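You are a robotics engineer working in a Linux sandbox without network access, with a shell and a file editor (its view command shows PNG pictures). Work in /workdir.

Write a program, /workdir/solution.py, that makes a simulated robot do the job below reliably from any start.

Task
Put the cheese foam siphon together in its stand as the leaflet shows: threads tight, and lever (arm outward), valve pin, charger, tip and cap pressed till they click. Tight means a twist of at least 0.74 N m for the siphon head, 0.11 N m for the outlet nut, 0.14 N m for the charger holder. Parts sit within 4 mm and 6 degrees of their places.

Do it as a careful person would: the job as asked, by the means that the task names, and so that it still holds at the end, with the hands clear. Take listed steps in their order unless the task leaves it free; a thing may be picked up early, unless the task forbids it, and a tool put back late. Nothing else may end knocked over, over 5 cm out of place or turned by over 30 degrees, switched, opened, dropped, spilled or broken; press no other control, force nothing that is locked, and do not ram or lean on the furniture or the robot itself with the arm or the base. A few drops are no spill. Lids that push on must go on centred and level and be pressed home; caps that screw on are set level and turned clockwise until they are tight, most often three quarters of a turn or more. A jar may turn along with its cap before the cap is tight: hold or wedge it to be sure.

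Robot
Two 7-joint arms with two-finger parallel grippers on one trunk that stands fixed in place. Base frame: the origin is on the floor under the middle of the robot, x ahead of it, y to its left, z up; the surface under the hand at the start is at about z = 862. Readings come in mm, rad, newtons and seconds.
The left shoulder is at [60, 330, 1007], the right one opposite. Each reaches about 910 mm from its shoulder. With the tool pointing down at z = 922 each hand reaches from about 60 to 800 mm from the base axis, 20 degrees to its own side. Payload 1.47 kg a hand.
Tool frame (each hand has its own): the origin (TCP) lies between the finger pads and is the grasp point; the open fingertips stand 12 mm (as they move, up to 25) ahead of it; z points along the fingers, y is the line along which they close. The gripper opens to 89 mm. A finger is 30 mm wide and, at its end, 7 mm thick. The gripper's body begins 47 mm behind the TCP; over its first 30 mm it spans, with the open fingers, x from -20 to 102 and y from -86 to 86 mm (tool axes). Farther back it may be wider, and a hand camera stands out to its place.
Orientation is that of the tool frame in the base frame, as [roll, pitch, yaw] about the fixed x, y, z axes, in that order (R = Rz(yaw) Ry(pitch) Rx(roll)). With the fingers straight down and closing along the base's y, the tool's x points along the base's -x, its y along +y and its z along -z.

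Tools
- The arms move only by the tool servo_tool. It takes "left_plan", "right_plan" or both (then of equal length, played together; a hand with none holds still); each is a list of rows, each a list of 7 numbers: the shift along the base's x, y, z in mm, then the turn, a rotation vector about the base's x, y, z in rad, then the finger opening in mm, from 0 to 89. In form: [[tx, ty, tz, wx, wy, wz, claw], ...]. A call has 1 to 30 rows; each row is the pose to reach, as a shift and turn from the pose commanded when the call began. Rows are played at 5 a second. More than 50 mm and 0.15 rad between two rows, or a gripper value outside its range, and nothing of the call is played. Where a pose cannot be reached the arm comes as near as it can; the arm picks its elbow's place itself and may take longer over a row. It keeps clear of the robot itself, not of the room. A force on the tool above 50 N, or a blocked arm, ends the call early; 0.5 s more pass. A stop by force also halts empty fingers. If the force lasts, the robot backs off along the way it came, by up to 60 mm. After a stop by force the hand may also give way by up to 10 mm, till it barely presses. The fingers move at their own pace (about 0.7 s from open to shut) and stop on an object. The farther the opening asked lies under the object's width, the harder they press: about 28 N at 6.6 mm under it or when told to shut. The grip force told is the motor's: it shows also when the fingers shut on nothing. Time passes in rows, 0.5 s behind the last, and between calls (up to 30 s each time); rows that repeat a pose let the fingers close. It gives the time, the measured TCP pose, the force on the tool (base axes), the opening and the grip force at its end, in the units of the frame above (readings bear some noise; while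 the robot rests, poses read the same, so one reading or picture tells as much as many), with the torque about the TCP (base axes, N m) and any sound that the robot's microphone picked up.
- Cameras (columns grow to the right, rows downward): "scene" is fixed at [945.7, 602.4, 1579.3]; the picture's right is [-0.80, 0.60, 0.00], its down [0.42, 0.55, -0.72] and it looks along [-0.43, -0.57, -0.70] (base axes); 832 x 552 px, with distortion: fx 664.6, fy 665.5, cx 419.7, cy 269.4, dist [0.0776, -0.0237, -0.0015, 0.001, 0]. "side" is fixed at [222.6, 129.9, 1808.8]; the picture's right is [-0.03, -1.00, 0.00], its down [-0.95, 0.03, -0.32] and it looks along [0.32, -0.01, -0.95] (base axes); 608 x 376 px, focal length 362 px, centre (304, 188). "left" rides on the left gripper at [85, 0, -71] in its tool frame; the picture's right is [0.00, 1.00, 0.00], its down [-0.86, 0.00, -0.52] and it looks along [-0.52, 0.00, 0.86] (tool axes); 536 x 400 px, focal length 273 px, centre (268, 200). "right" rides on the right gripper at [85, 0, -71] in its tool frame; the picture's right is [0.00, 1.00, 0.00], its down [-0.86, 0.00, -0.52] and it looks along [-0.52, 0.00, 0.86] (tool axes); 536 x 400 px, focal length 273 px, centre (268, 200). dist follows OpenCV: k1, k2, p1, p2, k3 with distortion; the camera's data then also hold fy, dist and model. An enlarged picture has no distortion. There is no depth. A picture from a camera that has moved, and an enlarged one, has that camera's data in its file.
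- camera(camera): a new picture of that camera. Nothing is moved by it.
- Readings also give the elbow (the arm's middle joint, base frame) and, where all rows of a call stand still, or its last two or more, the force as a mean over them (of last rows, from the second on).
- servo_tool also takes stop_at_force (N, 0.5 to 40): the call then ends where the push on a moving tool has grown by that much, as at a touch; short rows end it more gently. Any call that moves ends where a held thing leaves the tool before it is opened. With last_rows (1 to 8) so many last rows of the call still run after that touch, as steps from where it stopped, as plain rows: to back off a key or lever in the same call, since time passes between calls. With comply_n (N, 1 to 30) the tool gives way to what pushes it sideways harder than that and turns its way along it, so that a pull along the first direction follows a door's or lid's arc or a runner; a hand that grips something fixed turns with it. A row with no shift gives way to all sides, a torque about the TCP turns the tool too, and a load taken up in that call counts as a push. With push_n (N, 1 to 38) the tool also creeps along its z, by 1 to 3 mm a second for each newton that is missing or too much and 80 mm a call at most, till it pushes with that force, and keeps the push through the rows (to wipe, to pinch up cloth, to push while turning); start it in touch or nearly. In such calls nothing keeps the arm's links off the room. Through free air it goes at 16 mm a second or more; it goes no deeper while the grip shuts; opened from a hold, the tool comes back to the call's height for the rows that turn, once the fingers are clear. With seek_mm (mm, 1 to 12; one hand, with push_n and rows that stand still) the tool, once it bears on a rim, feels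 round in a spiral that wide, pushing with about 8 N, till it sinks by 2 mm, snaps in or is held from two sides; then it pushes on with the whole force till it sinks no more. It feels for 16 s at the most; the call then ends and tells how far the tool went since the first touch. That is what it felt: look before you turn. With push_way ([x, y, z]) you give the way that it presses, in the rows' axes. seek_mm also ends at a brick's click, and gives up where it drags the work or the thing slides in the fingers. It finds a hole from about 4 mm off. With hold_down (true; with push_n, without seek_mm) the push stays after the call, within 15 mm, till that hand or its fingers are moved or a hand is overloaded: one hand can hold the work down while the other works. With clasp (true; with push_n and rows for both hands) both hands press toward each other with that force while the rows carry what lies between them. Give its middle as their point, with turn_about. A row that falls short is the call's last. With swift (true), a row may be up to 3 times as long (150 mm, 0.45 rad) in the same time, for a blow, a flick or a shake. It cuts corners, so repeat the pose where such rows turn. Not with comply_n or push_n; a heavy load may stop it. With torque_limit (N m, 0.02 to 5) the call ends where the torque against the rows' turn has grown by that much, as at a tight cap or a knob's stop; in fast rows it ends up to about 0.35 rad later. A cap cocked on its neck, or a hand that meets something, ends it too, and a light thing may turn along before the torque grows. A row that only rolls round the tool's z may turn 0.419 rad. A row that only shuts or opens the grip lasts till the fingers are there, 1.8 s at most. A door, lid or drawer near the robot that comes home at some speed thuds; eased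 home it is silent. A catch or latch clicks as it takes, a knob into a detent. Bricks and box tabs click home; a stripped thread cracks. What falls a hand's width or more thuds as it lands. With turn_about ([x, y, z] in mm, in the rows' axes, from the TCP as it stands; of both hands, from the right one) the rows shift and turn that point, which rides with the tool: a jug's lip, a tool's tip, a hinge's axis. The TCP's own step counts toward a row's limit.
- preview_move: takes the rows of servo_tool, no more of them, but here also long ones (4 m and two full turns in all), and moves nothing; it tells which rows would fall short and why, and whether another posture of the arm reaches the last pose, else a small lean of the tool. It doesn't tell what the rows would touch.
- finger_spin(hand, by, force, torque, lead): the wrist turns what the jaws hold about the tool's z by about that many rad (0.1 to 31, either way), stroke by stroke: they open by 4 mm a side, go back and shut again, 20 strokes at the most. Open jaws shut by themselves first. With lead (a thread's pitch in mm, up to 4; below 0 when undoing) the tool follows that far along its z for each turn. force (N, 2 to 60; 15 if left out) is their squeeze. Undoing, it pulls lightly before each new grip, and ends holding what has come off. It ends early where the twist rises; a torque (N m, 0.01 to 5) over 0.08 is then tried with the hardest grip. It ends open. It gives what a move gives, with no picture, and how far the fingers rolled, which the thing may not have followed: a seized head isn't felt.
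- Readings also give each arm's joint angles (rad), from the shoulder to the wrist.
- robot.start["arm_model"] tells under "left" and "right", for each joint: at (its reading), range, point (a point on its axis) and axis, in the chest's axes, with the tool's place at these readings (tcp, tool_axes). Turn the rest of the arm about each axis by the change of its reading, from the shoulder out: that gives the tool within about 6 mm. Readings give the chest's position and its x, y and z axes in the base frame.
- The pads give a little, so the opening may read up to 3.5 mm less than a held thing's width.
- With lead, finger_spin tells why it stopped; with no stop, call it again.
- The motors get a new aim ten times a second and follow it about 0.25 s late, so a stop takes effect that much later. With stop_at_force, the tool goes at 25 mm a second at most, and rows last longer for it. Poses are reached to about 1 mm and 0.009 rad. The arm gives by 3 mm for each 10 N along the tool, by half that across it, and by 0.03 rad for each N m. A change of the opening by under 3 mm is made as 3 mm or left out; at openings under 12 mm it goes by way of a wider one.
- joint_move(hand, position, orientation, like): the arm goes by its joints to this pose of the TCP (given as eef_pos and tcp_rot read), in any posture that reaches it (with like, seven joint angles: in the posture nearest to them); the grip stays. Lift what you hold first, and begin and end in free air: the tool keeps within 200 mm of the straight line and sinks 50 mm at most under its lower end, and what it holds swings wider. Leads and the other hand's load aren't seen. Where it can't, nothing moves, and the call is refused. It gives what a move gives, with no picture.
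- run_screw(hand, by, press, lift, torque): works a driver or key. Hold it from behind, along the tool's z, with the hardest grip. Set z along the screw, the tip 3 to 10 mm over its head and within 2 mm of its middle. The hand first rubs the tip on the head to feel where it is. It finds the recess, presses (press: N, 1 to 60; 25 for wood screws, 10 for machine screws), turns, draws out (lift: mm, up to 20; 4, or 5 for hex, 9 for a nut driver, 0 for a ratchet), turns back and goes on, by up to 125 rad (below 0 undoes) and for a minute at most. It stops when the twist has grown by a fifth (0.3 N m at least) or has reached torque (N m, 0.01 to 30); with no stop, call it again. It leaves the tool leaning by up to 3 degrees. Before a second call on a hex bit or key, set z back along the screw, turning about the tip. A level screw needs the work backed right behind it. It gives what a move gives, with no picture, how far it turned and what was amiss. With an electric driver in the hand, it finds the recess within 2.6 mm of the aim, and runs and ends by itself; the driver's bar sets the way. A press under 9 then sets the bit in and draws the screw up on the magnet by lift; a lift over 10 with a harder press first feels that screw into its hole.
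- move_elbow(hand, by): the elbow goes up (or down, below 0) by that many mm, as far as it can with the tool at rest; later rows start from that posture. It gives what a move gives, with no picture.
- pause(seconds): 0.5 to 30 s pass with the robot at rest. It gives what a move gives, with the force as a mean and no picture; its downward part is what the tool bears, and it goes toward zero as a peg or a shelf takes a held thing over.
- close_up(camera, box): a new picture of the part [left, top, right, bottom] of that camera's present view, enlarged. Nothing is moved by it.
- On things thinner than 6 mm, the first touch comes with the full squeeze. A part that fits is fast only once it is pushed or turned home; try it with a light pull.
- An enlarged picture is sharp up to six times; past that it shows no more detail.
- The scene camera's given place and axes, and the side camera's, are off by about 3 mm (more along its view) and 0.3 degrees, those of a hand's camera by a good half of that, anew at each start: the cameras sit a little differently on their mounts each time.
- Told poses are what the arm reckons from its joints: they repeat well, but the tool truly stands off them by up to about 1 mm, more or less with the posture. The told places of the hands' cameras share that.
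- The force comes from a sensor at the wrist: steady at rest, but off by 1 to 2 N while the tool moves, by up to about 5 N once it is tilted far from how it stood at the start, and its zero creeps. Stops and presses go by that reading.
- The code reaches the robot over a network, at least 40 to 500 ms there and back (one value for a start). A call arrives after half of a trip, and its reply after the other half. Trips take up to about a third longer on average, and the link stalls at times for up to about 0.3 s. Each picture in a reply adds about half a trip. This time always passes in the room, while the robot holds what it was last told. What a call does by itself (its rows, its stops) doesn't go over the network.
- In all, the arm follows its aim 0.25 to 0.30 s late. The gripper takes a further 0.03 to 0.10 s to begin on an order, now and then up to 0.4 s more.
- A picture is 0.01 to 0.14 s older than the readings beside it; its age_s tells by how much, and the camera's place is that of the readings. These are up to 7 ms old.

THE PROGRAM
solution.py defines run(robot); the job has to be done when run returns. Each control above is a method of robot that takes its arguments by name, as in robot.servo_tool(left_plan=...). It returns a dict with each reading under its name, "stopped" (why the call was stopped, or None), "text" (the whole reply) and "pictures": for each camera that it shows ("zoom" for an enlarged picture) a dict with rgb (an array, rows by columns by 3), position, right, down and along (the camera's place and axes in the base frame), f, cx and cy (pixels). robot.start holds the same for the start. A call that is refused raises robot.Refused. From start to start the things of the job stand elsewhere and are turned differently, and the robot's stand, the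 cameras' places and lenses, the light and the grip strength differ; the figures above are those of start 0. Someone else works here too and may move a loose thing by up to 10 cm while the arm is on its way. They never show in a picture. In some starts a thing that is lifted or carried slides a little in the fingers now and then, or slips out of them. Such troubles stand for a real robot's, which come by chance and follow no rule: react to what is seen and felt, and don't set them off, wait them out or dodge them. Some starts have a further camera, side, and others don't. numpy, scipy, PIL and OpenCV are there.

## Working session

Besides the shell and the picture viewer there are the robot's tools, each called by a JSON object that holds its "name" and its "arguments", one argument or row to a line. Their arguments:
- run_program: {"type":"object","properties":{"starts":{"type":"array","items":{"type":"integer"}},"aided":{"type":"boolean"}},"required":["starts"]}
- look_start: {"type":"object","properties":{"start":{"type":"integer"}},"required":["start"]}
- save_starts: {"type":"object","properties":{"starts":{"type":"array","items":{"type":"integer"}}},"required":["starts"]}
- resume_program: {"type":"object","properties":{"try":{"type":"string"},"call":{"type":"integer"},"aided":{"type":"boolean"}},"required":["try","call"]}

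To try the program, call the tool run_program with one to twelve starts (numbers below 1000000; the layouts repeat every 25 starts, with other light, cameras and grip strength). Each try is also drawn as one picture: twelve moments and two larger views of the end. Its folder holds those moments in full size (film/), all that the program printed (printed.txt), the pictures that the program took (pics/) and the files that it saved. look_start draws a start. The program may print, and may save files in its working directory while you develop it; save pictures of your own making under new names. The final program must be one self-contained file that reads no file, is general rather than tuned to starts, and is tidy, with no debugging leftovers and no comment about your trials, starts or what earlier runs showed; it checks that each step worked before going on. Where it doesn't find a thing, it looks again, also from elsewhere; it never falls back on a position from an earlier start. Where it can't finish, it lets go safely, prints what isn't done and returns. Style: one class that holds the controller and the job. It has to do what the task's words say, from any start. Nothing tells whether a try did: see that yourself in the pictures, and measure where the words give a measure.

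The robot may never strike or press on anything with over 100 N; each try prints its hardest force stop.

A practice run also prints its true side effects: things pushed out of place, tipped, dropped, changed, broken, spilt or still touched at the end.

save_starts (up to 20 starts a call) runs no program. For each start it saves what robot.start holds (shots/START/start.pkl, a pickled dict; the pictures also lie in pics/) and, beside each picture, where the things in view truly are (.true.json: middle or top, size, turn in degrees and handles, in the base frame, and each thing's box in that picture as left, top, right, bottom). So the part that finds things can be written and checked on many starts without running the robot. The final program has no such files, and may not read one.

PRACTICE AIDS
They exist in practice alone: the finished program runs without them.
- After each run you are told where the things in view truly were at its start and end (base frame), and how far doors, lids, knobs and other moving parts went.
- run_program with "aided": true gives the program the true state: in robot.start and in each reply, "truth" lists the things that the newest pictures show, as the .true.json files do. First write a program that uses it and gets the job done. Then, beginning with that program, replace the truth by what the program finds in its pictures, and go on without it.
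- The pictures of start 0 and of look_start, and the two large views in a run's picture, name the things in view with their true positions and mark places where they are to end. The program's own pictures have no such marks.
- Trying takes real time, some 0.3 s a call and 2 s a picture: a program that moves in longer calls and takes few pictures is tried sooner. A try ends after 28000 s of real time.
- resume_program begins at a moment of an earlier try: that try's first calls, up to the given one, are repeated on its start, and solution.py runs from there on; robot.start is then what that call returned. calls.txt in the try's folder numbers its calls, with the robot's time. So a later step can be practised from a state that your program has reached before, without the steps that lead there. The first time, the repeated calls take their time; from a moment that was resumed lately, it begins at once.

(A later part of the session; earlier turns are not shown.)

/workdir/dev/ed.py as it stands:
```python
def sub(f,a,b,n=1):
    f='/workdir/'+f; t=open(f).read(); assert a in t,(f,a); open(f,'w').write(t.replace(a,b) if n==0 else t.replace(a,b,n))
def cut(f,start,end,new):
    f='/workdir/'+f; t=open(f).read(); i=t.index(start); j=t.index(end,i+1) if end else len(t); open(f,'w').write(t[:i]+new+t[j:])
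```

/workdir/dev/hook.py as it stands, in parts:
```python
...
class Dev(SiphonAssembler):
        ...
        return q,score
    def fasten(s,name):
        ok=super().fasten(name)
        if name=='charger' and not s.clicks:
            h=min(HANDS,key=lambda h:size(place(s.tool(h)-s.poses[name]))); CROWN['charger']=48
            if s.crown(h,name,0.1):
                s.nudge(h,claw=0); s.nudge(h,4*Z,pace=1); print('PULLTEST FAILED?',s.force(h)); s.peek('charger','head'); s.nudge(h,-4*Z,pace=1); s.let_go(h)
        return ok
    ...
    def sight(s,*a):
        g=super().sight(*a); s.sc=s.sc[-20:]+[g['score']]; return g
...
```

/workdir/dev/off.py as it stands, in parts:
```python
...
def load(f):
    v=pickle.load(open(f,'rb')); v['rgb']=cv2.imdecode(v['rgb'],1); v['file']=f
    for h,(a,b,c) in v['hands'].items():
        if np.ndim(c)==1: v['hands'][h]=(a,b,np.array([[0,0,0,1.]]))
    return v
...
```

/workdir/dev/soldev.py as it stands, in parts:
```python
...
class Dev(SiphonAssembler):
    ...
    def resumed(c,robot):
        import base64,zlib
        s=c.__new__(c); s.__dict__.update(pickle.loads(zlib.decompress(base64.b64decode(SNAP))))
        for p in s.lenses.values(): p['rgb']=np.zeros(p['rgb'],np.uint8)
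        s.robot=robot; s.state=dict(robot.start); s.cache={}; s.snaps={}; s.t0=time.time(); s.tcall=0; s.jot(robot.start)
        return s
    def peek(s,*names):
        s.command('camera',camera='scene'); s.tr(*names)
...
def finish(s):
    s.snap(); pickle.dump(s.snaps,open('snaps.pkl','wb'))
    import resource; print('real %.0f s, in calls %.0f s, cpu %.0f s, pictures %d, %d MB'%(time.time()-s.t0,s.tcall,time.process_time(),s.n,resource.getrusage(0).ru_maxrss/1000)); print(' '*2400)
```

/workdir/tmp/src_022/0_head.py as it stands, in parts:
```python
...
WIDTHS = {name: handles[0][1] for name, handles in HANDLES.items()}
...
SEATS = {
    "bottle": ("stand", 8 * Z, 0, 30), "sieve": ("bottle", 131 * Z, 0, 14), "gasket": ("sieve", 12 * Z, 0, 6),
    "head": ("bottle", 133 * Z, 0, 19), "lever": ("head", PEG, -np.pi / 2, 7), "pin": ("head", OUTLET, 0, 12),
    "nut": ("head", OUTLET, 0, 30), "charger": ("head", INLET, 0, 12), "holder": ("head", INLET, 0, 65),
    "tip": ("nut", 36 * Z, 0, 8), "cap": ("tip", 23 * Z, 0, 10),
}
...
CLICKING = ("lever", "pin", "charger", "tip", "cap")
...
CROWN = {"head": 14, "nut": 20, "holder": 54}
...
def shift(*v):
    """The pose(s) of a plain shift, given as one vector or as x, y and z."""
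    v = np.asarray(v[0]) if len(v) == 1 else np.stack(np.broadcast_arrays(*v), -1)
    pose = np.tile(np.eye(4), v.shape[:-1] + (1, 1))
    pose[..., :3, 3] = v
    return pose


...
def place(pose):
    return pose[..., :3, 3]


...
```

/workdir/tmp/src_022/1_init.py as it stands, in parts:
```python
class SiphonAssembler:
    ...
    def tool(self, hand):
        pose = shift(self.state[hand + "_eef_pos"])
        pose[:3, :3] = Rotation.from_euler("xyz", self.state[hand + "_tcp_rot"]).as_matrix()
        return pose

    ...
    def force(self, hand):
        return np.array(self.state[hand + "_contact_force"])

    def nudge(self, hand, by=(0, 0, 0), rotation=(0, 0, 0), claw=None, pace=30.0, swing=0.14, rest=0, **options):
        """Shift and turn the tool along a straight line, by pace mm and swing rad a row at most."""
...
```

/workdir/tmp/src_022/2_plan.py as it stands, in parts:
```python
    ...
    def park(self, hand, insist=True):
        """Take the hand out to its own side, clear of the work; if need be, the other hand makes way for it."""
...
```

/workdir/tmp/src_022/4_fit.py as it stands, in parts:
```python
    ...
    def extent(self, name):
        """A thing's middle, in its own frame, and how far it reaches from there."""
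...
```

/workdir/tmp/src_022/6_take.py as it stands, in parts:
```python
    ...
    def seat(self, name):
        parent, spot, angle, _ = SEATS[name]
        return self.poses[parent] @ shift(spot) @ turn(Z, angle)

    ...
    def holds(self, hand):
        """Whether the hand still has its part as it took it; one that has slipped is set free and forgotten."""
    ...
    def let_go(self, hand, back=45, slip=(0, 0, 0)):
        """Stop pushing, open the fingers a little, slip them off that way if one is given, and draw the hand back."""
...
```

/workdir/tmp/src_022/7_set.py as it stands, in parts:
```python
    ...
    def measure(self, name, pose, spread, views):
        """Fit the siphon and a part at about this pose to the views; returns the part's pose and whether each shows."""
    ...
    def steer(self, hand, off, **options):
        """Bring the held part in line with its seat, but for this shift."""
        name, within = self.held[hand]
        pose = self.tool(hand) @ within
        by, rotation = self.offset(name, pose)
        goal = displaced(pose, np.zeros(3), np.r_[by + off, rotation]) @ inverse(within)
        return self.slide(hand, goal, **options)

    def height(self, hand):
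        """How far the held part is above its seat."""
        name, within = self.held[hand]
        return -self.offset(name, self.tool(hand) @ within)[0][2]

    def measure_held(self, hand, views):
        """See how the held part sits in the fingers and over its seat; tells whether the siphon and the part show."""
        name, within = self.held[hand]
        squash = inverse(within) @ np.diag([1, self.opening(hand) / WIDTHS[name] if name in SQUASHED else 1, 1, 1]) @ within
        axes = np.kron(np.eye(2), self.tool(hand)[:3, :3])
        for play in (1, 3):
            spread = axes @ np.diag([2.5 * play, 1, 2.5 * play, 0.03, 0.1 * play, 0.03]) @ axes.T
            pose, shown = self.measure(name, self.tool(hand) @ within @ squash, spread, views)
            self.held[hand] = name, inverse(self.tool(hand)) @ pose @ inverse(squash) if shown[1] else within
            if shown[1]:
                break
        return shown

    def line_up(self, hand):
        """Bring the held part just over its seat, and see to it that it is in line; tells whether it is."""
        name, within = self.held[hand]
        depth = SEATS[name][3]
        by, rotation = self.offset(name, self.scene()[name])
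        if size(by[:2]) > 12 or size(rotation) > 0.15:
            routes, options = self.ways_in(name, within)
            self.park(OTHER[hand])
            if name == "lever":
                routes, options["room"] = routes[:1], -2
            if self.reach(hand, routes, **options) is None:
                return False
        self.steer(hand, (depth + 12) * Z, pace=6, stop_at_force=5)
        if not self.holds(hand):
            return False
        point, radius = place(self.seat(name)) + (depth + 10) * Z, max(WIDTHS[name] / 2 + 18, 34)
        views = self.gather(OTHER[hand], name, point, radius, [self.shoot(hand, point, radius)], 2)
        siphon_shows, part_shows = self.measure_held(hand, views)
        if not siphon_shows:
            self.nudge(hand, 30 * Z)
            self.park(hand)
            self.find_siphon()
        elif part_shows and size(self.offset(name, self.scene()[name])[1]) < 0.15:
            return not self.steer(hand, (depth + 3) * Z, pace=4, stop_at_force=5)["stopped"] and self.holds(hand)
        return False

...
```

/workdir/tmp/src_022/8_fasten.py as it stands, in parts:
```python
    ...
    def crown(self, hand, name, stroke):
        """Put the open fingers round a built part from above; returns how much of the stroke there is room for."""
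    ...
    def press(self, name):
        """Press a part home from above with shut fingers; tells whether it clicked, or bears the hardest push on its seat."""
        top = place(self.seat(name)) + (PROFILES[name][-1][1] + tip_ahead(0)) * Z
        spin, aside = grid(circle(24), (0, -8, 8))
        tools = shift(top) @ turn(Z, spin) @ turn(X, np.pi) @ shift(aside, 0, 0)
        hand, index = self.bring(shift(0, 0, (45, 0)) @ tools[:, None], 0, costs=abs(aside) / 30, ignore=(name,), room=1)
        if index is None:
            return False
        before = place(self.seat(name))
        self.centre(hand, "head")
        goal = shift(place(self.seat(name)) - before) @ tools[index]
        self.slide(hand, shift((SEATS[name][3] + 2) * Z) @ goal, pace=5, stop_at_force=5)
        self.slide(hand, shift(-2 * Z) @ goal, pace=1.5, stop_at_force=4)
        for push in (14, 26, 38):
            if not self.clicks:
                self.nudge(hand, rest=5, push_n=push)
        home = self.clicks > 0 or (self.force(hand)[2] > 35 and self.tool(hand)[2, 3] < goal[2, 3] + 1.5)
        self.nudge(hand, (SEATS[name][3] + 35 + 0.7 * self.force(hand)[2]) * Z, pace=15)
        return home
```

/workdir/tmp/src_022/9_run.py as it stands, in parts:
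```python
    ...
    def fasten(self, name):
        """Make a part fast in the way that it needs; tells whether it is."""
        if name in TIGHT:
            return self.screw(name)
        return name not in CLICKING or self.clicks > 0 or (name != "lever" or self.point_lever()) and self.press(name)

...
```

```bash
cd /workdir && python3 - <<'E'
import glob,re,numpy as np
for f in sorted(glob.glob('runs/0[12][0-9]_*/printed.txt')):
    prev=None
    for l in open(f):
        m=re.search(r'measure (\w+) \[(.*?)\] score ([\d.]+) part moved \[(.*?)\] \[(.*?)\].*?err \[(.*?)\] tilt (\S+)',l)
        if m and len(m[2].split(','))==3:
            mv,rot,er=[np.array(m[i].split(),float) for i in (4,5,6)]
            if np.linalg.norm(mv)>4.2 or np.linalg.norm(er)>3.5 or np.linalg.norm(rot)>0.1: print(f[5:16],m[1],m[2].split(',')[0],m[3],mv.round(1),'rot %.2f'%np.linalg.norm(rot),'err',er,m[7])
E
dev/span 022_start44 148 200 150 | grep -v "lower<set_in l [-0-9.]*,[-0-9.]*,0 \|0,0,4 " | head -40; grep -A12 "===== head" runs/022_start44/printed.txt | tr -s ' ' | cut -c1-170 | tail -7;  grep -B3 -A1 "examine head None" runs/022_start44/printed.txt | tr -s ' ' | cut -c1-170
```

```text
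017_start34 gasket 61 0.13 [-0.6  1.7 -0.9] rot 0.05 err [0.5 3.9 0. ] 3/2
018_start34 gasket 55 0.42 [-0.  -0.1 -5.8] rot 0.01 err [1.4 0.6 0.2] 1/0
019_start39 holder 110 0.56 [ 3.1 -4.5 -0.8] rot 0.01 err [-1.3 -1.1  1.1] 1/0
019_start42 head 61 0.40 [-0.1  0.2 -5.3] rot 0.02 err [ 0.7 -2.3  1.1] 1/1
021_start35 bottle 30 0.08 [0. 0. 0.] rot 0.00 err [ 10.  -17.3  55.2] 0/6
021_start35 bottle 30 0.20 [-0.3  0.2 -1.4] rot 0.04 err [  9.7 -17.1  53.8] 3/6
021_start35 bottle 33 0.16 [0. 0. 0.] rot 0.00 err [ 10.4 -17.5  55.6] 0/6
021_start35 bottle 33 0.12 [0. 0. 0.] rot 0.00 err [ 10.4 -17.5  55.6] 0/6
022_start33 bottle 33 0.51 [-1.  -4.4 -1.6] rot 0.01 err [-0.  -0.4 -1.5] 1/0
022_start44 bottle 32 0.34 [ 1.8 -3.8 -0.5] rot 0.01 err [ 1.5  1.7 30.6] 0/0
022_start44 bottle 35 0.35 [ 0.3 -0.7 -0.1] rot 0.04 err [ 1.2  0.1 30. ] 2/2
022_start44 bottle 38 0.42 [ 0.4  0.3 -4.3] rot 0.01 err [ 1.2  0.7 25.3] 0/0
022_start44 bottle 42 0.48 [ 0.7 -1.3 -7.4] rot 0.02 err [ 0.5  0.5 -1.2] 1/1
#148 put_down<set_in l jm [ 316. -39. 1005.]
#149 put_down<set_in l -0.5,0,-41 r0.00 c0 stop=4 -> 317.1,-38.7,981 F -0.5,0.6,-1.2 w60.3 g28 (3s) touch
#150 put_down<set_in l -0.7,0.2,-28.6 r0.00 c0 stop=3 -> 317.1,-38.1,980.9 F -1,0.4,-1.4 w60.3 g28 (1s) touch
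#151 let_go<put_down l 0,0,0 r0.00 c73 -> 317,-38.2,981 F -0.6,0.2,1.4 w72 g0 (1s)
#152 let_go<put_down l 19.7,34.2,21.6 r0.00 c73 -> 336,-3.9,1003.7 F -0.5,0.3,1.3 w72 g0 (1s)
 > put_down bottle True
 truth bottle [311.0, -49.0, 934.0] yaw -43.0 tilt 0 [862.0, 1007.0]
 > set_in bottle False FAILED
 > plan_pick bottle (0.12, 'left', 5554, 16)
#154 pick<fetch l 0,0,0 r0.00 c78 -> 335.7,-4.2,1003 F -0.7,0.5,1.2 w77.1 g0 (1s)
#155 pick<fetch l jm [340. -2. 979.]
 seen bottle v41 worth 1.09 score 0.60 shown 0.90 [313.2 -47.2 933.1] err [ 2.2 1.8 -1. ] tilt 0/0
#157 pick<fetch l -12,-18.4,-14.7 r0.03 c78 stop=6 -> 327.2,-21,964.1 F -1,0.3,1.2 w77.1 g0 (2s)
#158 pick<fetch l -8.9,-17,-11.4 r0.01 c78 stop=6 -> 318.8,-38.2,952.1 F -1,0.6,1.5 w77.1 g0 (1s)
#159 pick<fetch l -1.7,-2.1,-0.9 r0.01 c78 stop=6 -> 317.3,-40.3,951.4 F -1,0.4,1.3 w77.1 g0 (1s)
#160 pick<fetch l 0,0,0 r0.00 c0 -> 317.2,-39.8,951.5 F -0.6,0.7,1.5 w60.3 g27 (2s)
#161 pick<fetch l 9.5,17.2,56.7 r0.00 c0 -> 327,-22.2,1008.8 F -0.8,0.1,-1.1 w60.3 g28 (2s)
 > pick bottle True
 > fetch bottle left
#162 line_up<set_in l jm [ 405. -0. 1089.]
#163 line_up<set_in l jm [ 482. 37. 1029.]
#164 steer<line_up l -0.5,-0.4,-27.8 r0.00 c0 stop=5 -> 481.2,36.4,1000.8 F -0.2,0,-1.4 w60.3 g28 (2s)
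 measure bottle [42, 43, 44] score 0.48 part moved [ 0.72 -1.32 -7.38] [-0.01 -0. -0.02] siphon moved [-0.07 -0.01 0.25] [0.] offset [ -0.12 2.97 -34.13] [ 0.02 -0. 0. ] err [ 0.5 0.5 -1.2] tilt 1/1 err [1.2 1.1 0.1] tilt 0/0 [0.5 0.45 0.46] [0.66 0.58 0.66]
#173 steer<line_up l -0.4,1.2,-1 r0.02 c0 stop=5 -> 480.4,37.1,1000.6 F -0.3,0.2,-1.4 w60.3 g28 (2s)
 > line_up bottle True
#174 steer<lower l 0.6,0.8,0 r0.00 c0 stop=5 -> 481.9,38.6,1000.2 F -0.5,0,-1.3 w60.3 g28 (2s)
#175 lower<set_in l 0,0,-33.1 r0.00 c0 stop=4 -> 481.5,39,967.4 F -0.7,0.1,-1.3 w60.3 g28 (8s)
 > lower bottle True
 truth bottle [481.0, 29.0, 944.0] yaw -18.0 tilt 0 [872.0, 1017.0]
#177 let_go<set_in l 0,0,0 r0.00 c73 -> 481.6,38.9,967.8 F -0.4,0.2,1.7 w72 g0 (1s)
#178 let_go<set_in l 3.7,38.6,22.9 r0.00 c73 -> 485.3,77.4,990.2 F -0.6,0.2,0.9 w72 g0 (1s)
 > set_in bottle True
 measure bottle [45, 46] score 0.56 part moved [ 0.97 0.31 -0.7 ] [ 0. -0. -0.] siphon moved [ 0.23 -0.47 -0.18] [-0.] offset [-0.96 -0.8 0.52] [-0. 0. 0.] err [ 1.2 0.4 -0.1] tilt 0/0 err [ 1.4 0.6 -0. ] tilt 0/0 [0.6 0.57] [0.6 0.52]
 > sits bottle True
 truth bottle [481.0, 29.0, 942.0] yaw -18.0 tilt 0 [870.0, 1015.0]
 > install bottle True
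===== sieve call 185 real 634
 > plan_pick sieve (0.25, 'left', 4105, 16)
#186 pick<fetch l 0,0,0 r0.00 c59 -> 511.3,54.7,1042.3 F -1,0.3,1.3 w58.8 g0 (1s)
#187 pick<fetch l jm [ 605. 93. 1022.]
#253 t418 pick<fetch l 2.6,-9.5,-29.5 r0.00 c74 stop=6 -> 667.7,51.5,911.2 F -0.1,0.1,0.7 M 0.01,-0.01,0 w73.6 g0 (2s)
#254 t419 pick<fetch l 3.3,-2.6,-20.4 r0.00 c74 stop=6 -> 671.8,48.1,891.5 F 0.3,-0.1,0.6 M 0.03,0.03,0 w73.6 g0 (1s)
#255 t421 pick<fetch l -0.5,0.1,-3.6 r0.00 c74 stop=6 -> 670.9,48.7,888.1 F -0.4,0.2,0.4 M -0.02,-0.07,0.02 w73.6 g0 (1s)
#256 t422 pick<fetch l 0,0,0 r0.00 c0 -> 671,48.8,887.7 F -1,0.4,0.4 M -0.03,-0.04,0 w57.5 g28 (2s)
#257 t424 pick<fetch l -2.5,4.6,59.8 r0.00 c0 -> 668.3,52.8,935.1 F -0.4,-0.1,-2.3 M 0.01,-0.04,0.02 w47.6 g28 (2s) stopped in row 5 (left hand): the held thing left the 
#258 t425 holds<pick l 0,0,0 r0.00 c66 -> 668.8,52.6,935.6 F 0.2,-0.3,0.1 M 0.04,0.01,0 w65.2 g0 (1s)
#259 t426 holds<pick l -5.4,10.2,43.5 r0.00 c66 -> 663,63.2,978.6 F -0.3,-0.2,0 M 0.02,-0.06,0.02 w65.2 g0 (1s)
#260 t428 overlook<examine l 0,0,0 r0.00 c89 -> 662.9,63.1,978.5 F -0.2,-0.1,0.2 M 0.02,-0.05,0.01 w88.8 g0 (1s)
#261 t429 overlook<examine l jm [ 653. 83. 1036.] q [ 0.3 0.3 0. 1.6 0.4 0.9 -0.9] 
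 NOT seen head v60 worth 0.18 score 0.10 shown 1.00 [684.3 55. 894.2] err [-11.7 1.1 10.3] tilt 27/0
 > examine head None FAILED 
#263 t432 overlook<survey l jm [ 607. 114. 1140.] q [ 0.2 0.1 0. 1.6 0.4 1.1 -0.9] 
```

```bash
cd /workdir && cat > dev/torq <<'E'
#!/usr/bin/env python3
import glob,re,sys
for f in sorted(glob.glob('/workdir/runs/%s_*/printed.txt'%sys.argv[1])):
    out=[];M=[];n=0
    for l in open(f):
        m=re.search(r'wind<screw|roll<wind',l) and re.search(r' M (\S+) w(\S+) g(\d+)',l)
        if m: M.append((float(m[1].split(',')[2]),int(m[3]))); n+=' r0.00 c0 ' in l
        m=re.search(r'> screw (\w+) (\w+)',l)
        if m and M: out.append('%s %s n%d peak %.2f last %.2f idle %.2f'%(m[1],m[2],n,max(a for a,g in M[-8:])-M[-1][0],M[-2][0]-M[-1][0],M[-1][0])); M=[];n=0
    print(f.split('/')[-2][4:],' | '.join(out))
E
chmod +x dev/torq; dev/torq 022; grep -c "crack" runs/022_*/printed.txt | grep -v ":0"; grep -h -o "heard.*" runs/0{19,21,22}_*/printed.txt | cut -c1-30 | sort | uniq -c
```

```text
start30 head True n5 peak 1.01 last 1.01 idle 0.01 | nut True n6 peak 0.20 last 0.20 idle -0.02 | holder True n6 peak 0.24 last 0.24 idle 0.01
start33 head True n5 peak 1.08 last 1.08 idle 0.02 | nut True n6 peak 0.38 last 0.38 idle 0.01 | holder True n6 peak 0.24 last 0.24 idle 0.02
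start35 head True n5 peak 1.00 last 1.00 idle 0.01 | nut True n6 peak 0.19 last 0.19 idle 0.01 | holder True n6 peak 0.22 last 0.22 idle 0.02
start39 head True n5 peak 1.11 last 1.11 idle -0.02 | nut True n6 peak 0.24 last 0.24 idle -0.02 | holder True n6 peak 0.22 last 0.22 idle -0.02
start40 head True n5 peak 0.95 last 0.95 idle -0.02 | nut True n6 peak 0.16 last 0.16 idle 0.01 | holder True n6 peak 0.20 last 0.20 idle 0.00
start42 head True n5 peak 0.86 last 0.65 idle 0.00 | nut True n6 peak 0.20 last 0.20 idle 0.00 | holder True n6 peak 0.22 last 0.22 idle 0.00
start43 head True n5 peak 0.96 last 0.96 idle -0.02 | nut True n6 peak 0.19 last 0.19 idle 0.02 | holder True n6 peak 0.22 last 0.22 idle 0.01
start44 head True n5 peak 1.14 last 1.14 idle 0.00 | nut True n6 peak 0.19 last 0.19 idle 0.03 | holder True n6 peak 0.22 last 0.22 idle 0.00
     82 heard: snap
      3 heard: snap stops so far: 1, t
```

```bash
cd /workdir && grep -E "^#(15[0-9]|16[01]) " runs/022_start42/printed.txt | tr -s ' ' | cut -c1-170; grep -h -B1 -A1 REFUSED runs/022_start{30,33,35,43}/printed.txt | tr -s ' ' | cut -c1-150; cat > dev/e10.py <<'E'
def run(robot):
    s=Dev.resumed(robot); CROWN['cap']=8; h='left'
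    try:
        s.park('right')
        if s.crown(h,'cap',0.1):
            s.nudge(h,claw=0)
            for i in range(4): s.nudge(h,3*Z,pace=1)
            s.peek('cap','tip','head'); s.nudge(h,-12*Z,pace=1); s.let_go(h)
        s.clicks=0; s.press('cap'); s.peek('cap','tip')
    except Exception: traceback.print_exc(file=sys.stdout)
    finish(s)
E
tail -3 runs/022_start35/calls.txt | cut -c1-100; dev/mk e10 022_start35 588
```

```text
#150 t291 pick<fetch l jm [787. 131. 979.] q [ 0.4 0.7 0. 1.4 -1.3 0.8 -1.4] 
#152 t293 pick<fetch l 21,10.5,-15.7 r0.01 c78 stop=6 -> 808.2,141.6,963.4 F -0.1,-0.6,0.5 M 0.01,0.03,0.07 w77.7 g0 (1s)
#153 t294 pick<fetch l 16.2,8.7,-10.7 r0.01 c78 stop=6 -> 824.2,150.6,952.5 F -0.2,-0.7,0.5 M 0.02,0.04,0.07 w77.7 g0 (1s)
#154 t296 pick<fetch l 2.5,0.9,-1.3 r0.00 c78 stop=6 -> 826.6,151.8,951.3 F -0.1,-0.6,0.3 M 0.03,0.01,0.07 w77.7 g0 (1s)
#155 t297 pick<fetch l 0,0,0 r0.00 c0 -> 826.5,151.6,951.3 F -0.4,-0.8,0.4 M 0.08,0.01,0.09 w61.9 g28 (2s)
#156 t300 pick<fetch l -17.3,-9.3,56.7 r0.00 c0 -> 809.3,142.3,1007 F -0.2,-0.7,-2.6 M 0.01,0.03,0.07 w61.9 g27 (3s)
#157 REFUSED joint_move left [ 519.86 154.17 1182. ] it found no way there; nothing moved
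#157 REFUSED joint_move left [ 635.17 90.08 1062.12] it found no way there; nothing moved
#157 REFUSED joint_move left [ 519.86 154.17 1182. ] it found no way there; nothing moved
#157 REFUSED joint_move left [ 610.04 74.78 1097.15] it found no way there; nothing moved
#157 REFUSED joint_move left [ 509.21 144.97 1182. ] it found no way there; nothing moved
#157 REFUSED joint_move left [ 566.65 136.22 1105.04] it found no way there; nothing moved
#157 t305 line_up<set_in l jm [ 838. 199. 1060.] q [ 0.3 0.7 0. 1.2 -1.1 0.8 -1.7] 
#158 t308 line_up<set_in l jm [ 444. -67. 1029.] q [-0.6 0.4 1.1 2.1 -1.9 -0.5 -1.9] 
#159 t310 steer<line_up l 0.1,0,-27.9 r0.00 c0 stop=5 -> 444.7,-67.8,1002 F 0.2,-0.2,-2.4 M 0.12,0.03,-0.02 w61.9 g28 (2s)
#161 t313 observe<gather r jm [ 547. -143. 976.] q [ 0. 0.7 0. 1.2 0.7 1.9 -0.2] 
 > fetch pin left 
#333 REFUSED joint_move left [ 454.17 -20.71 1187.76] it found no way there; nothing moved
#333 t576 line_up<set_in l jm [ 395. -2. 1237.] q [ 0. -0.3 0.2 2. 1.2 1.5 0.1] 
--
#436 t757 line_up<set_in l jm [ 355. -48. 1182.] q [-0.4 0.4 1.2 1.5 0.7 1.7 -1.7] 
#437 REFUSED joint_move left [ 502.5 -3.68 1135.31] it found no way there; nothing moved
#437 t764 line_up<set_in l 147.2,44.3,-47 r0.79 c0 stop=8 -> 501.9,-3.3,1134.5 F 2,-0.7,-0.5 M -0.07,-0.09,-0.33 w17.9 g28 (8s)
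--
#284 t551 line_up<set_in l jm [ 522. -35. 1106.] q [ 0.7 0.5 -0. 1. 0. 1.7 1. ] 
#285 REFUSED joint_move left [ 481.54 27.37 1127.78] it found no way there; nothing moved
#285 t554 line_up<set_in l jm [ 591. 108. 1167.] q [ 0.3 0. 0.4 1.8 -1.1 1.2 0.5] 
--
#524 t873 line_up<set_in l jm [ 429. -26. 1182.] q [ 0.1 0.5 0.4 1.1 0.8 2. -1.4] 
#525 REFUSED joint_move left [ 529.09 123.11 1226.81] it found no way there; nothing moved
#525 t875 line_up<set_in l jm [ 462. 23. 1225.] q [-0. 0.4 0.2 1.4 1.3 2. -1.6] 
--
 > fetch lever right 
#343 REFUSED joint_move right [ 495.44 -44.33 1162.99] it found no way there; nothing moved
#343 t643 line_up<set_in r jm [ 495. -44. 1134.] q [-0.6 -0.7 0.9 2.5 2.1 1. 1. ] 
585 968.4 s camera
586 971.8 s joint_move
587 971.9 s camera
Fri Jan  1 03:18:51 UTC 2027Traceback (most recent call last):
  File "<string>", line 3, in <module>
    print('SNAP=%r'%base64.b64encode(zlib.compress(pickle.load(open('runs/022_start35/snaps.pkl','rb'))[588])))
                                                   ~~~~~~~~~~~~~~~~~~~~~~~~~~~~~~~~~~~~~~~~~~~~~~~~~~~~^^^^^
KeyError: 588
```

{"name": "resume_program", "arguments": {
  "try": "022_start35",
  "call": 588,
  "aided": true
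}}

```text
refused: call: 1 to 587 in that try
```

```bash
cd /workdir && dev/mk e10 022_start35 587
```

```text
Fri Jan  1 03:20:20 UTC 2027
```

{"name": "resume_program", "arguments": {
  "try": "022_start35",
  "call": 587,
  "aided": true
}}

```text
start 35: the program ran to its end; ended at 1015 s after 24 calls; force stops 0; side effects: none; picture: runs/023_start35/film.png
truly, at the start (base frame, mm): siphon stand middle [517.0, 92.0, 881.0], turned -167.0 degrees; siphon bottle middle [485.0, 235.0, 934.0], turned -145.0 degrees; neck sieve middle [493.0, 366.0, 871.0], turned 92.0 degrees; head gasket middle [406.0, -26.0, 867.0], turned 19.0 degrees; siphon head middle [587.0, 298.0, 884.0], turned 101.0 degrees; siphon lever middle [627.0, 72.0, 868.0], turned 152.0 degrees; brass valve pin middle [496.0, -17.0, 866.0], turned -142.0 degrees; outlet nut middle [401.0, 141.0, 873.0], turned 65.0 degrees; gas charger middle [652.0, 220.0, 871.0], turned 141.0 degrees; charger holder middle [489.0, -83.0, 875.0], turned 3.0 degrees; foam tip middle [414.0, -172.0, 871.0], turned -139.0 degrees; tip cap middle [382.0, 250.0, 871.0], turned 14.0 degrees; small drying block middle [623.0, -100.0, 878.0], turned -90.0 degrees
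truly, at the end (base frame, mm): siphon stand middle [517.0, 92.0, 881.0], turned -167.0 degrees; siphon bottle middle [516.0, 91.0, 942.0], turned -147.0 degrees; neck sieve middle [517.0, 91.0, 1010.0], turned 63.0 degrees; head gasket middle [517.0, 91.0, 1018.0], turned 35.0 degrees; siphon head middle [516.0, 91.0, 1025.0], turned -110.0 degrees; siphon lever middle [487.0, 106.0, 1031.0], turned -116.0 degrees; brass valve pin middle [522.0, 107.0, 1050.0], turned -120.0 degrees; outlet nut middle [522.0, 107.0, 1057.0], turned -21.0 degrees; gas charger middle [511.0, 77.0, 1067.0], turned 68.0 degrees; charger holder middle [511.0, 77.0, 1074.0], turned -119.0 degrees; foam tip middle [522.0, 107.0, 1088.0], turned 81.0 degrees; tip cap middle [522.0, 107.0, 1104.0], turned 100.0 degrees; small drying block middle [623.0, -100.0, 878.0], turned -90.0 degrees; leaflet middle [866.0, 65.0, 983.0], turned -94.0 degrees
, 1088.0] yaw 81.0 tilt 0 [1071.0, 1104.0]
real 71 s, in calls 70 s, cpu 2 s, pictures 113, 121 MB
```

```bash
cd /workdir; dev/span $(ls runs | tail -1) 587 700 150
```

```text
#588 crown<run l 0,0,0 r0.00 c28 -> 366.9,498.2,1156.4 F -0.3,0.5,0.6 w28.7 g0 (1s)
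#589 crown<run l jm [ 522. 106. 1173.]
#590 crown<run l 0.6,0.2,-14.3 r0.00 c28 -> 523.2,107.1,1158.6 F -0.4,0.4,0.8 w28.7 g0 (1s)
#592 crown<run l -2.1,-0.1,-30.4 r0.00 c28 stop=6 -> 521,106.2,1128.1 F 0,0.4,1 w28.7 g0 (3s)
 > crown left 0.1
#593 run<<module> l 0,0,0 r0.00 c0 -> 521,106,1127.8 F -0.4,0.5,0.9 w18 g28 (3s)
#594 run<<module> l 0,0,3 r0.00 c0 -> 521.1,106,1131 F -0.1,0.4,0.6 w18 g28 (5s)
#595 run<<module> l 0,0,3 r0.00 c0 -> 520.9,105.9,1133.6 F -0.4,0.5,0.6 w18 g28 (4s)
#596 run<<module> l 0,0,3 r0.00 c0 -> 521,106.2,1137.3 F -0.2,0.6,0.7 w18 g28 (2s)
#597 run<<module> l 0,0,3 r0.00 c0 -> 520.9,106.1,1139.8 F -0.3,0.7,0.6 w18 g28 (2s)
 truth cap [521.0, 108.0, 1118.0] yaw 101.0 tilt 1 [1109.0, 1127.0]
 truth tip [522.0, 107.0, 1088.0] yaw 81.0 tilt 1 [1071.0, 1105.0]
 truth head [516.0, 91.0, 1025.0] yaw -110.0 tilt 0 [1003.0, 1047.0]
#599 run<<module> l 0,0,-12 r0.00 c0 -> 520.8,106,1127.9 F 0,0.6,0.7 w18 g28 (8s)
#600 let_go<run l 0,0,0 r0.00 c29 -> 520.8,106,1128 F -0.1,0.6,0.7 w28.7 g0 (2s)
#601 let_go<run l 0.1,-0.3,45 r0.00 c29 -> 520.4,106.1,1172.5 F -0.3,0.7,0.5 w28.7 g0 (2s)
#602 bring<press l 0,0,0 r0.00 c0 -> 520.4,106.2,1172.5 F -0.2,0.5,0.5 w0 g22 (2s)
#603 bring<press l jm [ 521. 107. 1182.]
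#605 press<run l 0.3,-0.6,-32.8 r0.00 c0 stop=5 -> 521.2,106.8,1149 F -0.3,0.5,0.6 w0 g22 (3s)
#606 press<run l 0.1,-0.4,-13.6 r0.00 c0 stop=4 -> 521.6,106,1138.2 F -0.3,0.6,1.7 w0 g22 (6s) touch
#607 press<run l 0,0,0 r0.00 c0 push=14 -> 521.8,105.6,1137.7 F -0.5,0.4,14 w0 g22 (7s)
#608 press<run l 0,0,0 r0.00 c0 push=26 -> 521.5,105.8,1136.5 F -1.8,0.8,25.9 w0 g22 (7s) heard: snap
#609 press<run l 0,0,63.1 r0.00 c0 -> 521.3,106.2,1180.7 F -0.4,0.5,1 w0 g22 (4s)
 > press cap True
 truth cap [522.0, 107.0, 1104.0] yaw 100.0 tilt 0 [1095.0, 1113.0]
 truth cap [522.0, 107.0, 1104.0] yaw 100.0 tilt 0 [1095.0, 1113.0]
 truth tip [522.0, 107.0, 1088.0] yaw 81.0 tilt 0 [1071.0, 1104.0]
```

```bash
cd /workdir; cat > tmp/h.py <<'E'
import sys; sys.path.insert(0,'/workdir/dev')
import glob,pickle,re,itertools
for r in sorted(glob.glob('runs/0[12][0-9]_*')):
    if r[5:8] not in sys.argv[1:]: continue
    H={n:[] for n in('lever','pin','charger','tip','cap')}
    for f in sorted(glob.glob(r+'/v*.pkl')):
        v=pickle.load(open(f,'rb'))
        for n in H:
            t=v['truth'].get(n)
            if t and n in v['built']: H[n].append((int(t['foot_top_z'][0])%100,int(t['centre'][2])%100,int(t['foot_top_z'][1])%100,v['built'][-1][:3]+str(v['id'])))
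    if H['charger']: print(r[5:].replace('_start','/'),' | '.join(n[:3]+' '+' '.join('%d,%d,%d@%s'%(*k,next(g)[3]) for k,g in itertools.groupby(H[n],key=lambda x:x[:3])) for n in ('pin','charger','tip')))
E
python3 tmp/h.py 016 017 018 019 021 022; dev/span 022_start42 529 545 170
```

```text
016/12 pin 35,50,65@pin89 | cha 39,72,4@cha101 35,67,0@cha102 | tip 
018/26 pin 39,54,69@pin80 35,50,65@pin81 | cha 36,69,2@cha96 36,69,1@cha97 | tip 71,88,5@tip112 71,88,4@cap119
018/29 pin 35,50,65@pin74 | cha 35,68,1@cha89 35,68,0@hol97 | tip 71,88,5@tip129 71,88,4@cap136
018/35 pin 35,50,65@pin75 | cha 35,67,0@cha90 | tip 
019/27 pin 35,50,65@pin75 | cha 39,71,4@cha96 35,67,0@cha97 | tip 72,89,5@tip112 71,88,4@cap119
019/31 pin 35,50,65@pin93 | cha 35,68,0@cha115 | tip 72,89,5@tip133 71,88,4@cap140
019/34 pin 35,50,66@pin78 35,50,65@nut86 | cha 35,67,0@cha93 | tip 71,88,4@tip108
019/38 pin 39,54,69@pin84 35,50,65@pin85 | cha 39,71,4@cha100 35,67,0@cha101 | tip 71,88,4@tip116
019/39 pin 39,54,69@pin83 35,50,65@pin84 | cha 39,72,4@cha99 35,67,0@cha100 | tip 71,88,4@tip124
019/42 pin 35,50,65@pin81 | cha 36,69,1@cha99 35,67,0@cha100 | tip 71,88,4@tip133
021/31 pin 35,50,65@pin89 | cha 39,71,4@cha103 35,67,0@cha104 | tip 73,89,6@tip117 71,88,4@tip118
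021/33 pin 39,54,69@pin114 35,50,65@pin115 | cha 35,67,0@cha128 35,68,0@hol134 35,67,0@hol135 | tip 71,88,4@tip141
021/35 pin 35,50,65@pin174 | cha 35,67,0@cha187 | tip 71,88,4@tip200
022/30 pin 36,51,66@pin80 | cha 35,67,0@cha93 35,68,0@hol99 35,67,0@hol100 | tip 71,88,5@tip106 71,88,4@cap112
022/33 pin 39,54,69@pin74 35,50,65@pin75 | cha 35,67,0@cha92 35,68,1@hol98 35,67,0@hol99 | tip 71,88,4@tip105
022/35 pin 35,50,65@pin70 | cha 35,68,0@cha83 | tip 72,89,6@tip104 71,88,4@cap110
022/39 pin 35,50,65@pin83 | cha 39,71,4@cha96 35,67,0@cha97 | tip 71,88,4@tip113
022/40 pin 39,54,69@pin85 35,50,65@pin86 | cha 39,71,4@cha99 35,67,0@cha100 | tip 71,88,4@tip113
022/42 pin 36,51,66@pin92 | cha 36,69,1@cha106 | tip 72,88,5@tip119 71,88,4@cap125
022/43 pin 39,54,69@pin118 35,50,65@pin119 | cha 35,67,0@cha132 35,68,0@hol138 35,67,0@hol139 | tip 71,88,4@tip145
022/44 pin 35,50,66@pin94 35,50,65@nut101 36,51,66@hol113 35,50,65@hol114 | cha 35,67,0@cha107 35,68,0@hol113 35,67,0@hol114 | tip 71,88,4@tip120
 measure charger [103, 104, 105] score 0.53 part moved [ 0.79 -0.63 0.57] [ 0.01 0. -0. ] siphon moved [ 0.18 0.06 -0.17] [-0.] offset [ -0.84 1.15 -24.64] [-0.01 -0. 0. ] err [ 0.6 -1.5 1. ] tilt 1/1 err [ 1.4 -0.8 0.9] tilt 0/0 [0.57 0.48 0.47] [0.63 0.71 0.61]
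#531 steer<line_up l -1,1.8,-9.9 r0.01 c0 stop=5 -> 452.4,-43,1096.5 F 0.1,0.2,0.2 w17.6 g28 (5s)
 > line_up charger True
#532 steer<lower l 0.2,-0.3,0 r0.00 c0 stop=5 -> 452.4,-42.9,1096.4 F 0.3,0.2,-0.2 w17.6 g28 (2s)
#533 lower<set_in l 0,0,-15.5 r0.00 c0 stop=7 -> 452.7,-43.3,1084.5 F 0.8,-0.1,0.6 w17.6 g28 (8s) touch
 > lower charger True
 truth charger [448.0, -59.0, 1071.0] yaw 64.0 tilt 1 [1039.0, 1104.0]
#535 set_in<install l 0,0,-7.7 r0.00 c0 stop=25 -> 452.4,-43.3,1081.8 F -0.2,1.1,7.5 w17.6 g28 (5s) heard: snap
#536 let_go<set_in l -0.3,0,5 r0.00 c0 -> 452.5,-43.6,1081.9 F 1,-0.4,-1.6 w17.6 g28 (2s)
#537 let_go<set_in l 0,0,0 r0.00 c29 -> 452.6,-43.4,1082.6 F 0.1,0.1,0.2 w28.3 g0 (2s)
#538 let_go<set_in l 11.1,43.6,-0.5 r0.00 c29 -> 463.2,0.7,1081.6 F 0.2,0.1,0.2 w28.3 g0 (1s)
 > set_in charger True
 measure charger [106, 107] score 0.51 part moved [-0.51 1.05 1.02] [-0. 0.01 -0. ] siphon moved [-0.65 0.68 -0.07] [0.] offset [ 0.1 -0.25 -1.08] [ 0. -0.01 0. ] err [ 0.2 -0.8 0.4] tilt 0/1 err [ 0.7 -0.1 0.8] tilt 0/0 [0.5 0.53] [0.64 0.52]
 > sits charger True
 truth charger [448.0, -59.0, 1069.0] yaw 64.0 tilt 1 [1036.0, 1101.0]
 > install charger True
===== holder call 545 real 1565
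 > plan_pick holder (0.80, 'left', 1961, 16)
```

```bash
cd /workdir && grep -A9 "> lower cap" runs/021_start31/printed.txt | tr -s ' ' | cut -c1-150; for r in 022_start30 022_start33 022_start39 022_start44; do grep -A22 "> lower cap" runs/$r/printed.txt | grep -E "set_in<|press<fasten|truth" | tr -s ' ' | sed -E 's/ M [^ ]+//; s/ r0.00 c0//' | cut -c1-130 | head -8; done
```

```text
 > lower cap True 
 truth cap [456.0, -10.0, 1106.0] yaw -110.0 tilt 0 [1096.0, 1115.0]
#618 t1099 set_in<install r 0,0,-6.5 r0.00 c0 stop=25 -> 462.4,-14.4,1125.9 F -0.7,-0.3,11.9 M 0,0.04,0.02 w17.6 g28 (8s)
#619 t1100 let_go<set_in r 0.2,0.8,8.6 r0.00 c0 -> 462.7,-14.4,1126.2 F -0.3,0.1,1.8 M 0,-0.02,0.01 w17.6 g28 (5s)
#620 t1102 let_go<set_in r 0,0,0 r0.00 c29 -> 462.6,-14.1,1125.2 F -0.4,0.3,-0.5 M -0.04,-0.03,0.01 w28.8 g0 (2s) heard: snap
#621 t1103 let_go<set_in r 0.2,0.5,45 r0.00 c29 -> 462.7,-13.3,1169.9 F -0.5,0.3,-0.8 M -0.06,-0.05,0.01 w28.8 g0 (1s)
 > set_in cap True 
#622 t1105 park<sits r jm [ 367. -498. 1157.] q [-0.5 -0.4 -0. 1.9 -0. 1.7 0. ] 
#623 t1107 observe<gather l jm [ 395. 9. 1154.] q [ 1.4 -0.6 -0.4 2.3 -1. 0.9 0.1] 
#625 t1110 observe<gather l jm [ 372. 7. 1166.] q [ 0.8 -0.6 0. 2.4 -0.1 0.6 1.5] 
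 truth cap [465.0, -42.0, 1106.0] yaw -136.0 tilt 0 [1097.0, 1115.0]
#596 t1038 set_in<install l 0,0,-6.7 stop=25 -> 465.1,-43.1,1127 F -0.5,0.5,11.1 w17.6 g28 (7s)
#604 t1051 press<fasten r 0,0.7,-33.1 stop=5 -> 465.8,-39.9,1148.8 F -0.9,-0.8,-0.7 w0 g22 (2s)
#605 t1054 press<fasten r -0.3,-0.5,-13.9 stop=4 -> 465.3,-40.8,1138.9 F -1,-1.1,0 w0 g22 (4s) stopped in row 10 (right hand): tou
#606 t1056 press<fasten r 0,0,0 push=14 -> 465.3,-40.4,1138.5 F -2.4,-1.9,13.7 w0 g23 (6s)
#607 t1058 press<fasten r 0,0,0 push=26 -> 464.7,-40.4,1137.3 F -3.7,-3.5,26 w0 g22 (6s) heard: snap
#608 t1059 press<fasten r 0,0,63.2 -> 465.7,-40.7,1181.3 F -0.7,-0.8,-0.8 w0 g23 (4s)
 truth cap [465.0, -41.0, 1104.0] yaw -135.0 tilt 0 [1095.0, 1113.0]
 truth cap [493.0, 74.0, 1106.0] yaw 172.0 tilt 0 [1097.0, 1115.0]
#647 t1209 set_in<install l 0,0,-6.1 stop=25 -> 487.3,74.2,1125.6 F -2.1,0.1,11 w17.6 g28 (9s)
#655 t1224 press<fasten l 0.7,0.9,-33.6 stop=5 -> 493.7,74.8,1148.6 F -0.3,-1.2,0.6 w0 g23 (3s)
#656 t1227 press<fasten l -0.3,0.1,-13.3 stop=4 -> 493.5,74.6,1137.3 F -0.3,-1.1,3.7 w0 g22 (4s)
#657 t1229 press<fasten l 0,0,0 push=14 -> 493.3,74.5,1137 F -0.1,-1,14.3 w0 g22 (7s)
#658 t1231 press<fasten l 0,0,0 push=26 -> 493.2,74.5,1135.9 F -2.7,0.5,25.5 w0 g21 (7s) heard: snap
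#659 t1233 press<fasten l 0,0,62.9 -> 493.1,74.8,1179.8 F -0.3,-1.3,0.6 w0 g23 (5s)
 truth cap [493.0, 75.0, 1104.0] yaw 172.0 tilt 0 [1095.0, 1113.0]
 truth cap [499.0, -13.0, 1106.0] yaw 161.0 tilt 1 [1096.0, 1115.0]
#609 t1240 set_in<install r 0,0,-5.8 stop=25 -> 499.4,-12.2,1124.9 F -0.1,-1.3,11.2 w17.5 g28 (8s)
#617 t1255 press<fasten r -0.5,-0.7,-32.9 stop=5 -> 498,-14.6,1149.2 F 0.4,-0.5,0.5 w0 g22 (2s)
#618 t1258 press<fasten r 0.3,0.4,-14.1 r0.01 c0 stop=4 -> 498.4,-14.4,1139.3 F 0.1,-0.8,1.3 w0 g22 (4s) stopped in row 10 (right 
#619 t1260 press<fasten r 0,0,0 push=14 -> 498.3,-14.4,1139 F -0.1,-1.5,13.7 w0 g22 (7s)
#620 t1262 press<fasten r 0,0,0 push=26 -> 498.4,-14.6,1138 F -0.7,-2.4,25.5 w0 g22 (6s) heard: snap
#621 t1264 press<fasten r 0,0,62.9 -> 498.2,-13.7,1182 F 0.4,-0.6,0.3 w0 g23 (4s)
 truth cap [499.0, -13.0, 1104.0] yaw 160.0 tilt 0 [1095.0, 1113.0]
 truth cap [485.0, 12.0, 1106.0] yaw 136.0 tilt 1 [1097.0, 1115.0]
#732 t1215 set_in<install l 0,0,-6.5 stop=25 -> 484.3,13,1127.5 F -1.5,0.4,10.7 w17.6 g28 (9s)
#740 t1228 press<fasten l 0.9,0.2,-33.4 stop=5 -> 486.6,12.2,1148.6 F -0.4,-0.4,0.2 w0 g23 (3s)
#741 t1231 press<fasten l -0.5,-0.3,-13.9 r0.01 c0 stop=4 -> 485.8,12.4,1139.5 F -0.4,-0.4,0.3 w0 g22 (4s) stopped in row 10 (left
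#742 t1233 press<fasten l 0,0,0 push=14 -> 485.9,12.3,1139.1 F -1.4,0.4,14.6 w0 g22 (6s)
#743 t1235 press<fasten l 0,0,0 push=26 -> 485.8,12.2,1137.8 F -2.1,1.1,25.7 w0 g22 (6s) heard: snap
#744 t1236 press<fasten l 0,0,63 -> 486.2,12.8,1181.1 F -0.8,-0.4,-0.5 w0 g23 (4s)
 truth cap [484.0, 12.0, 1104.0] yaw 136.0 tilt 0 [1095.0, 1113.0]
```

```bash
cd /workdir && cat > tmp/e.py <<'E'
import sys; sys.path.insert(0,'/workdir/dev')
from ed import *
sub('src/8_fasten.py','''            if not self.clicks:
                self.nudge(hand, rest=5, push_n=push)
''','''            self.nudge(hand, rest=5, push_n=push)
''')
sub('src/8_fasten.py','''        home = self.clicks > 0 or (self.force(hand)[2] > 35 and self.tool(hand)[2, 3] < goal[2, 3] + 1.5)
''','''        home = self.force(hand)[2] > 33 and self.tool(hand)[2, 3] < goal[2, 3] + (4 if self.clicks else 1.5)
''')
sub('src/8_fasten.py','tells whether it clicked, or bears the hardest push on its seat.','tells whether it bears a hard push down on its seat.')
sub('src/9_run.py','return name not in CLICKING or self.clicks > 0 or (name','return name not in CLICKING or (name')
S='src/7_set.py'
sub(S,'''        axes = np.kron(np.eye(2), self.tool(hand)[:3, :3])
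        for play in (1, 3):
            spread = axes @ np.diag([2.5 * play, 1, 2.5 * play, 0.03, 0.1 * play, 0.03]) @ axes.T
            pose, shown = self.measure(name, self.tool(hand) @ within @ squash, spread, views)
''','''        axes = np.kron(np.eye(2), self.tool(hand)[:3, :3])
        spreads = [axes @ np.diag([2.5 * play, 1, 2.5 * play, 0.03, 0.1 * play, 0.03]) @ axes.T for play in (1, 3)]
        sinks = np.arange(0, np.clip(self.height(hand) - SEATS[name][3], 1, 0.6 * self.extent(name)[1]), 5)
        starts = shift(0, 0, -sinks) @ self.tool(hand) @ within @ squash
        scores = [np.mean([self.sight(view, {name: start}, spreads[0])["score"] for view in views]) for start in starts]
        for spread in spreads:
            pose, shown = self.measure(name, starts[np.argmax(scores - 0.07 * (sinks > 0))], spread, views)
''')
cut(S,'        self.steer(hand, (depth + 12) * Z','        views = self.gather','''        hover = 40 if name == "bottle" else 12
        if self.steer(hand, (depth + hover) * Z, pace=6, stop_at_force=5)["stopped"]:
            self.nudge(hand, 8 * Z)
        if not self.holds(hand):
            return False
        point, radius = place(self.seat(name)) + (depth + hover - 2) * Z, max(WIDTHS[name] / 2 + hover + 6, 34)
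''')
cut('dev/hook.py','    def fasten(s,name)','    sc=[]','')
E
python3 tmp/e.py; dev/mk e7; cat > dev/yaws.py <<'E'
import glob,pickle,re,itertools,sys
for r in sorted(glob.glob('/workdir/runs/%s_*'%sys.argv[1])):
    P={'head':'bottle','nut':'head','holder':'head','lever':'head'}; H={n:[] for n in P}
    for f in sorted(glob.glob(r+'/v*.pkl')):
        v=pickle.load(open(f,'rb')); T=v['truth']
        for n,p in P.items():
            if n in v['built'][:-1] and '_set' in f and n in T: H[n].append(int((T[n]['yaw']-T[p]['yaw']+180)%360-180))
    print(r[-7:],' | '.join('%s %s..%s'%(n,h[:2],h[-2:]) for n,h in H.items()))
E
python3 dev/yaws.py 022
```

```text
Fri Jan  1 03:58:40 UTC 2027
start30 head [-33, -33]..[-34, -34] | nut [-89, -89]..[-89, -89] | holder [-160, -160]..[-160, -160] | lever [2, 2]..[2, 2]
start33 head [-162, -162]..[-162, -162] | nut [-150, -150]..[-150, -150] | holder [-54, -54]..[-54, -54] | lever [2, 2]..[2, 2]
start35 head [35, 35]..[36, 36] | nut [83, 83]..[83, 83] | holder [-7, -7]..[-7, -7] | lever [1, 1]..[0, 0]
start39 head [146, 146]..[147, 147] | nut [20, 20]..[20, 20] | holder [27, 27]..[28, 28] | lever [0, 0]..[0, 0]
start40 head [-136, -136]..[-136, -136] | nut [66, 66]..[66, 66] | holder [8, 8]..[8, 8] | lever [-2, -2]..[-2, -2]
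start42 head [97, 97]..[98, 98] | nut [-129, -129]..[-129, -129] | holder [-10, -10]..[-10, -10] | lever [-1, -1]..[0, 0]
start43 head [94, 94]..[94, 94] | nut [126, 126]..[126, 126] | holder [12, 12]..[12, 12] | lever [0, 0]..[0, 0]
start44 head [177, 177]..[177, 177] | nut [-142, -142]..[-142, -142] | holder [-163, -163]..[-163, -163] | lever [1, 1]..[1, 1]
```

```bash
cd /workdir && grep -n "sinks" solution.py | head -3
```

```text
1573:        sinks = np.arange(0, np.clip(self.height(hand) - SEATS[name][3], 1, 0.6 * self.extent(name)[1]), 5)
1574:        starts = shift(0, 0, -sinks) @ self.tool(hand) @ within @ squash
1577:            pose, shown = self.measure(name, starts[np.argmax(scores - 0.07 * (sinks > 0))], spread, views)
```

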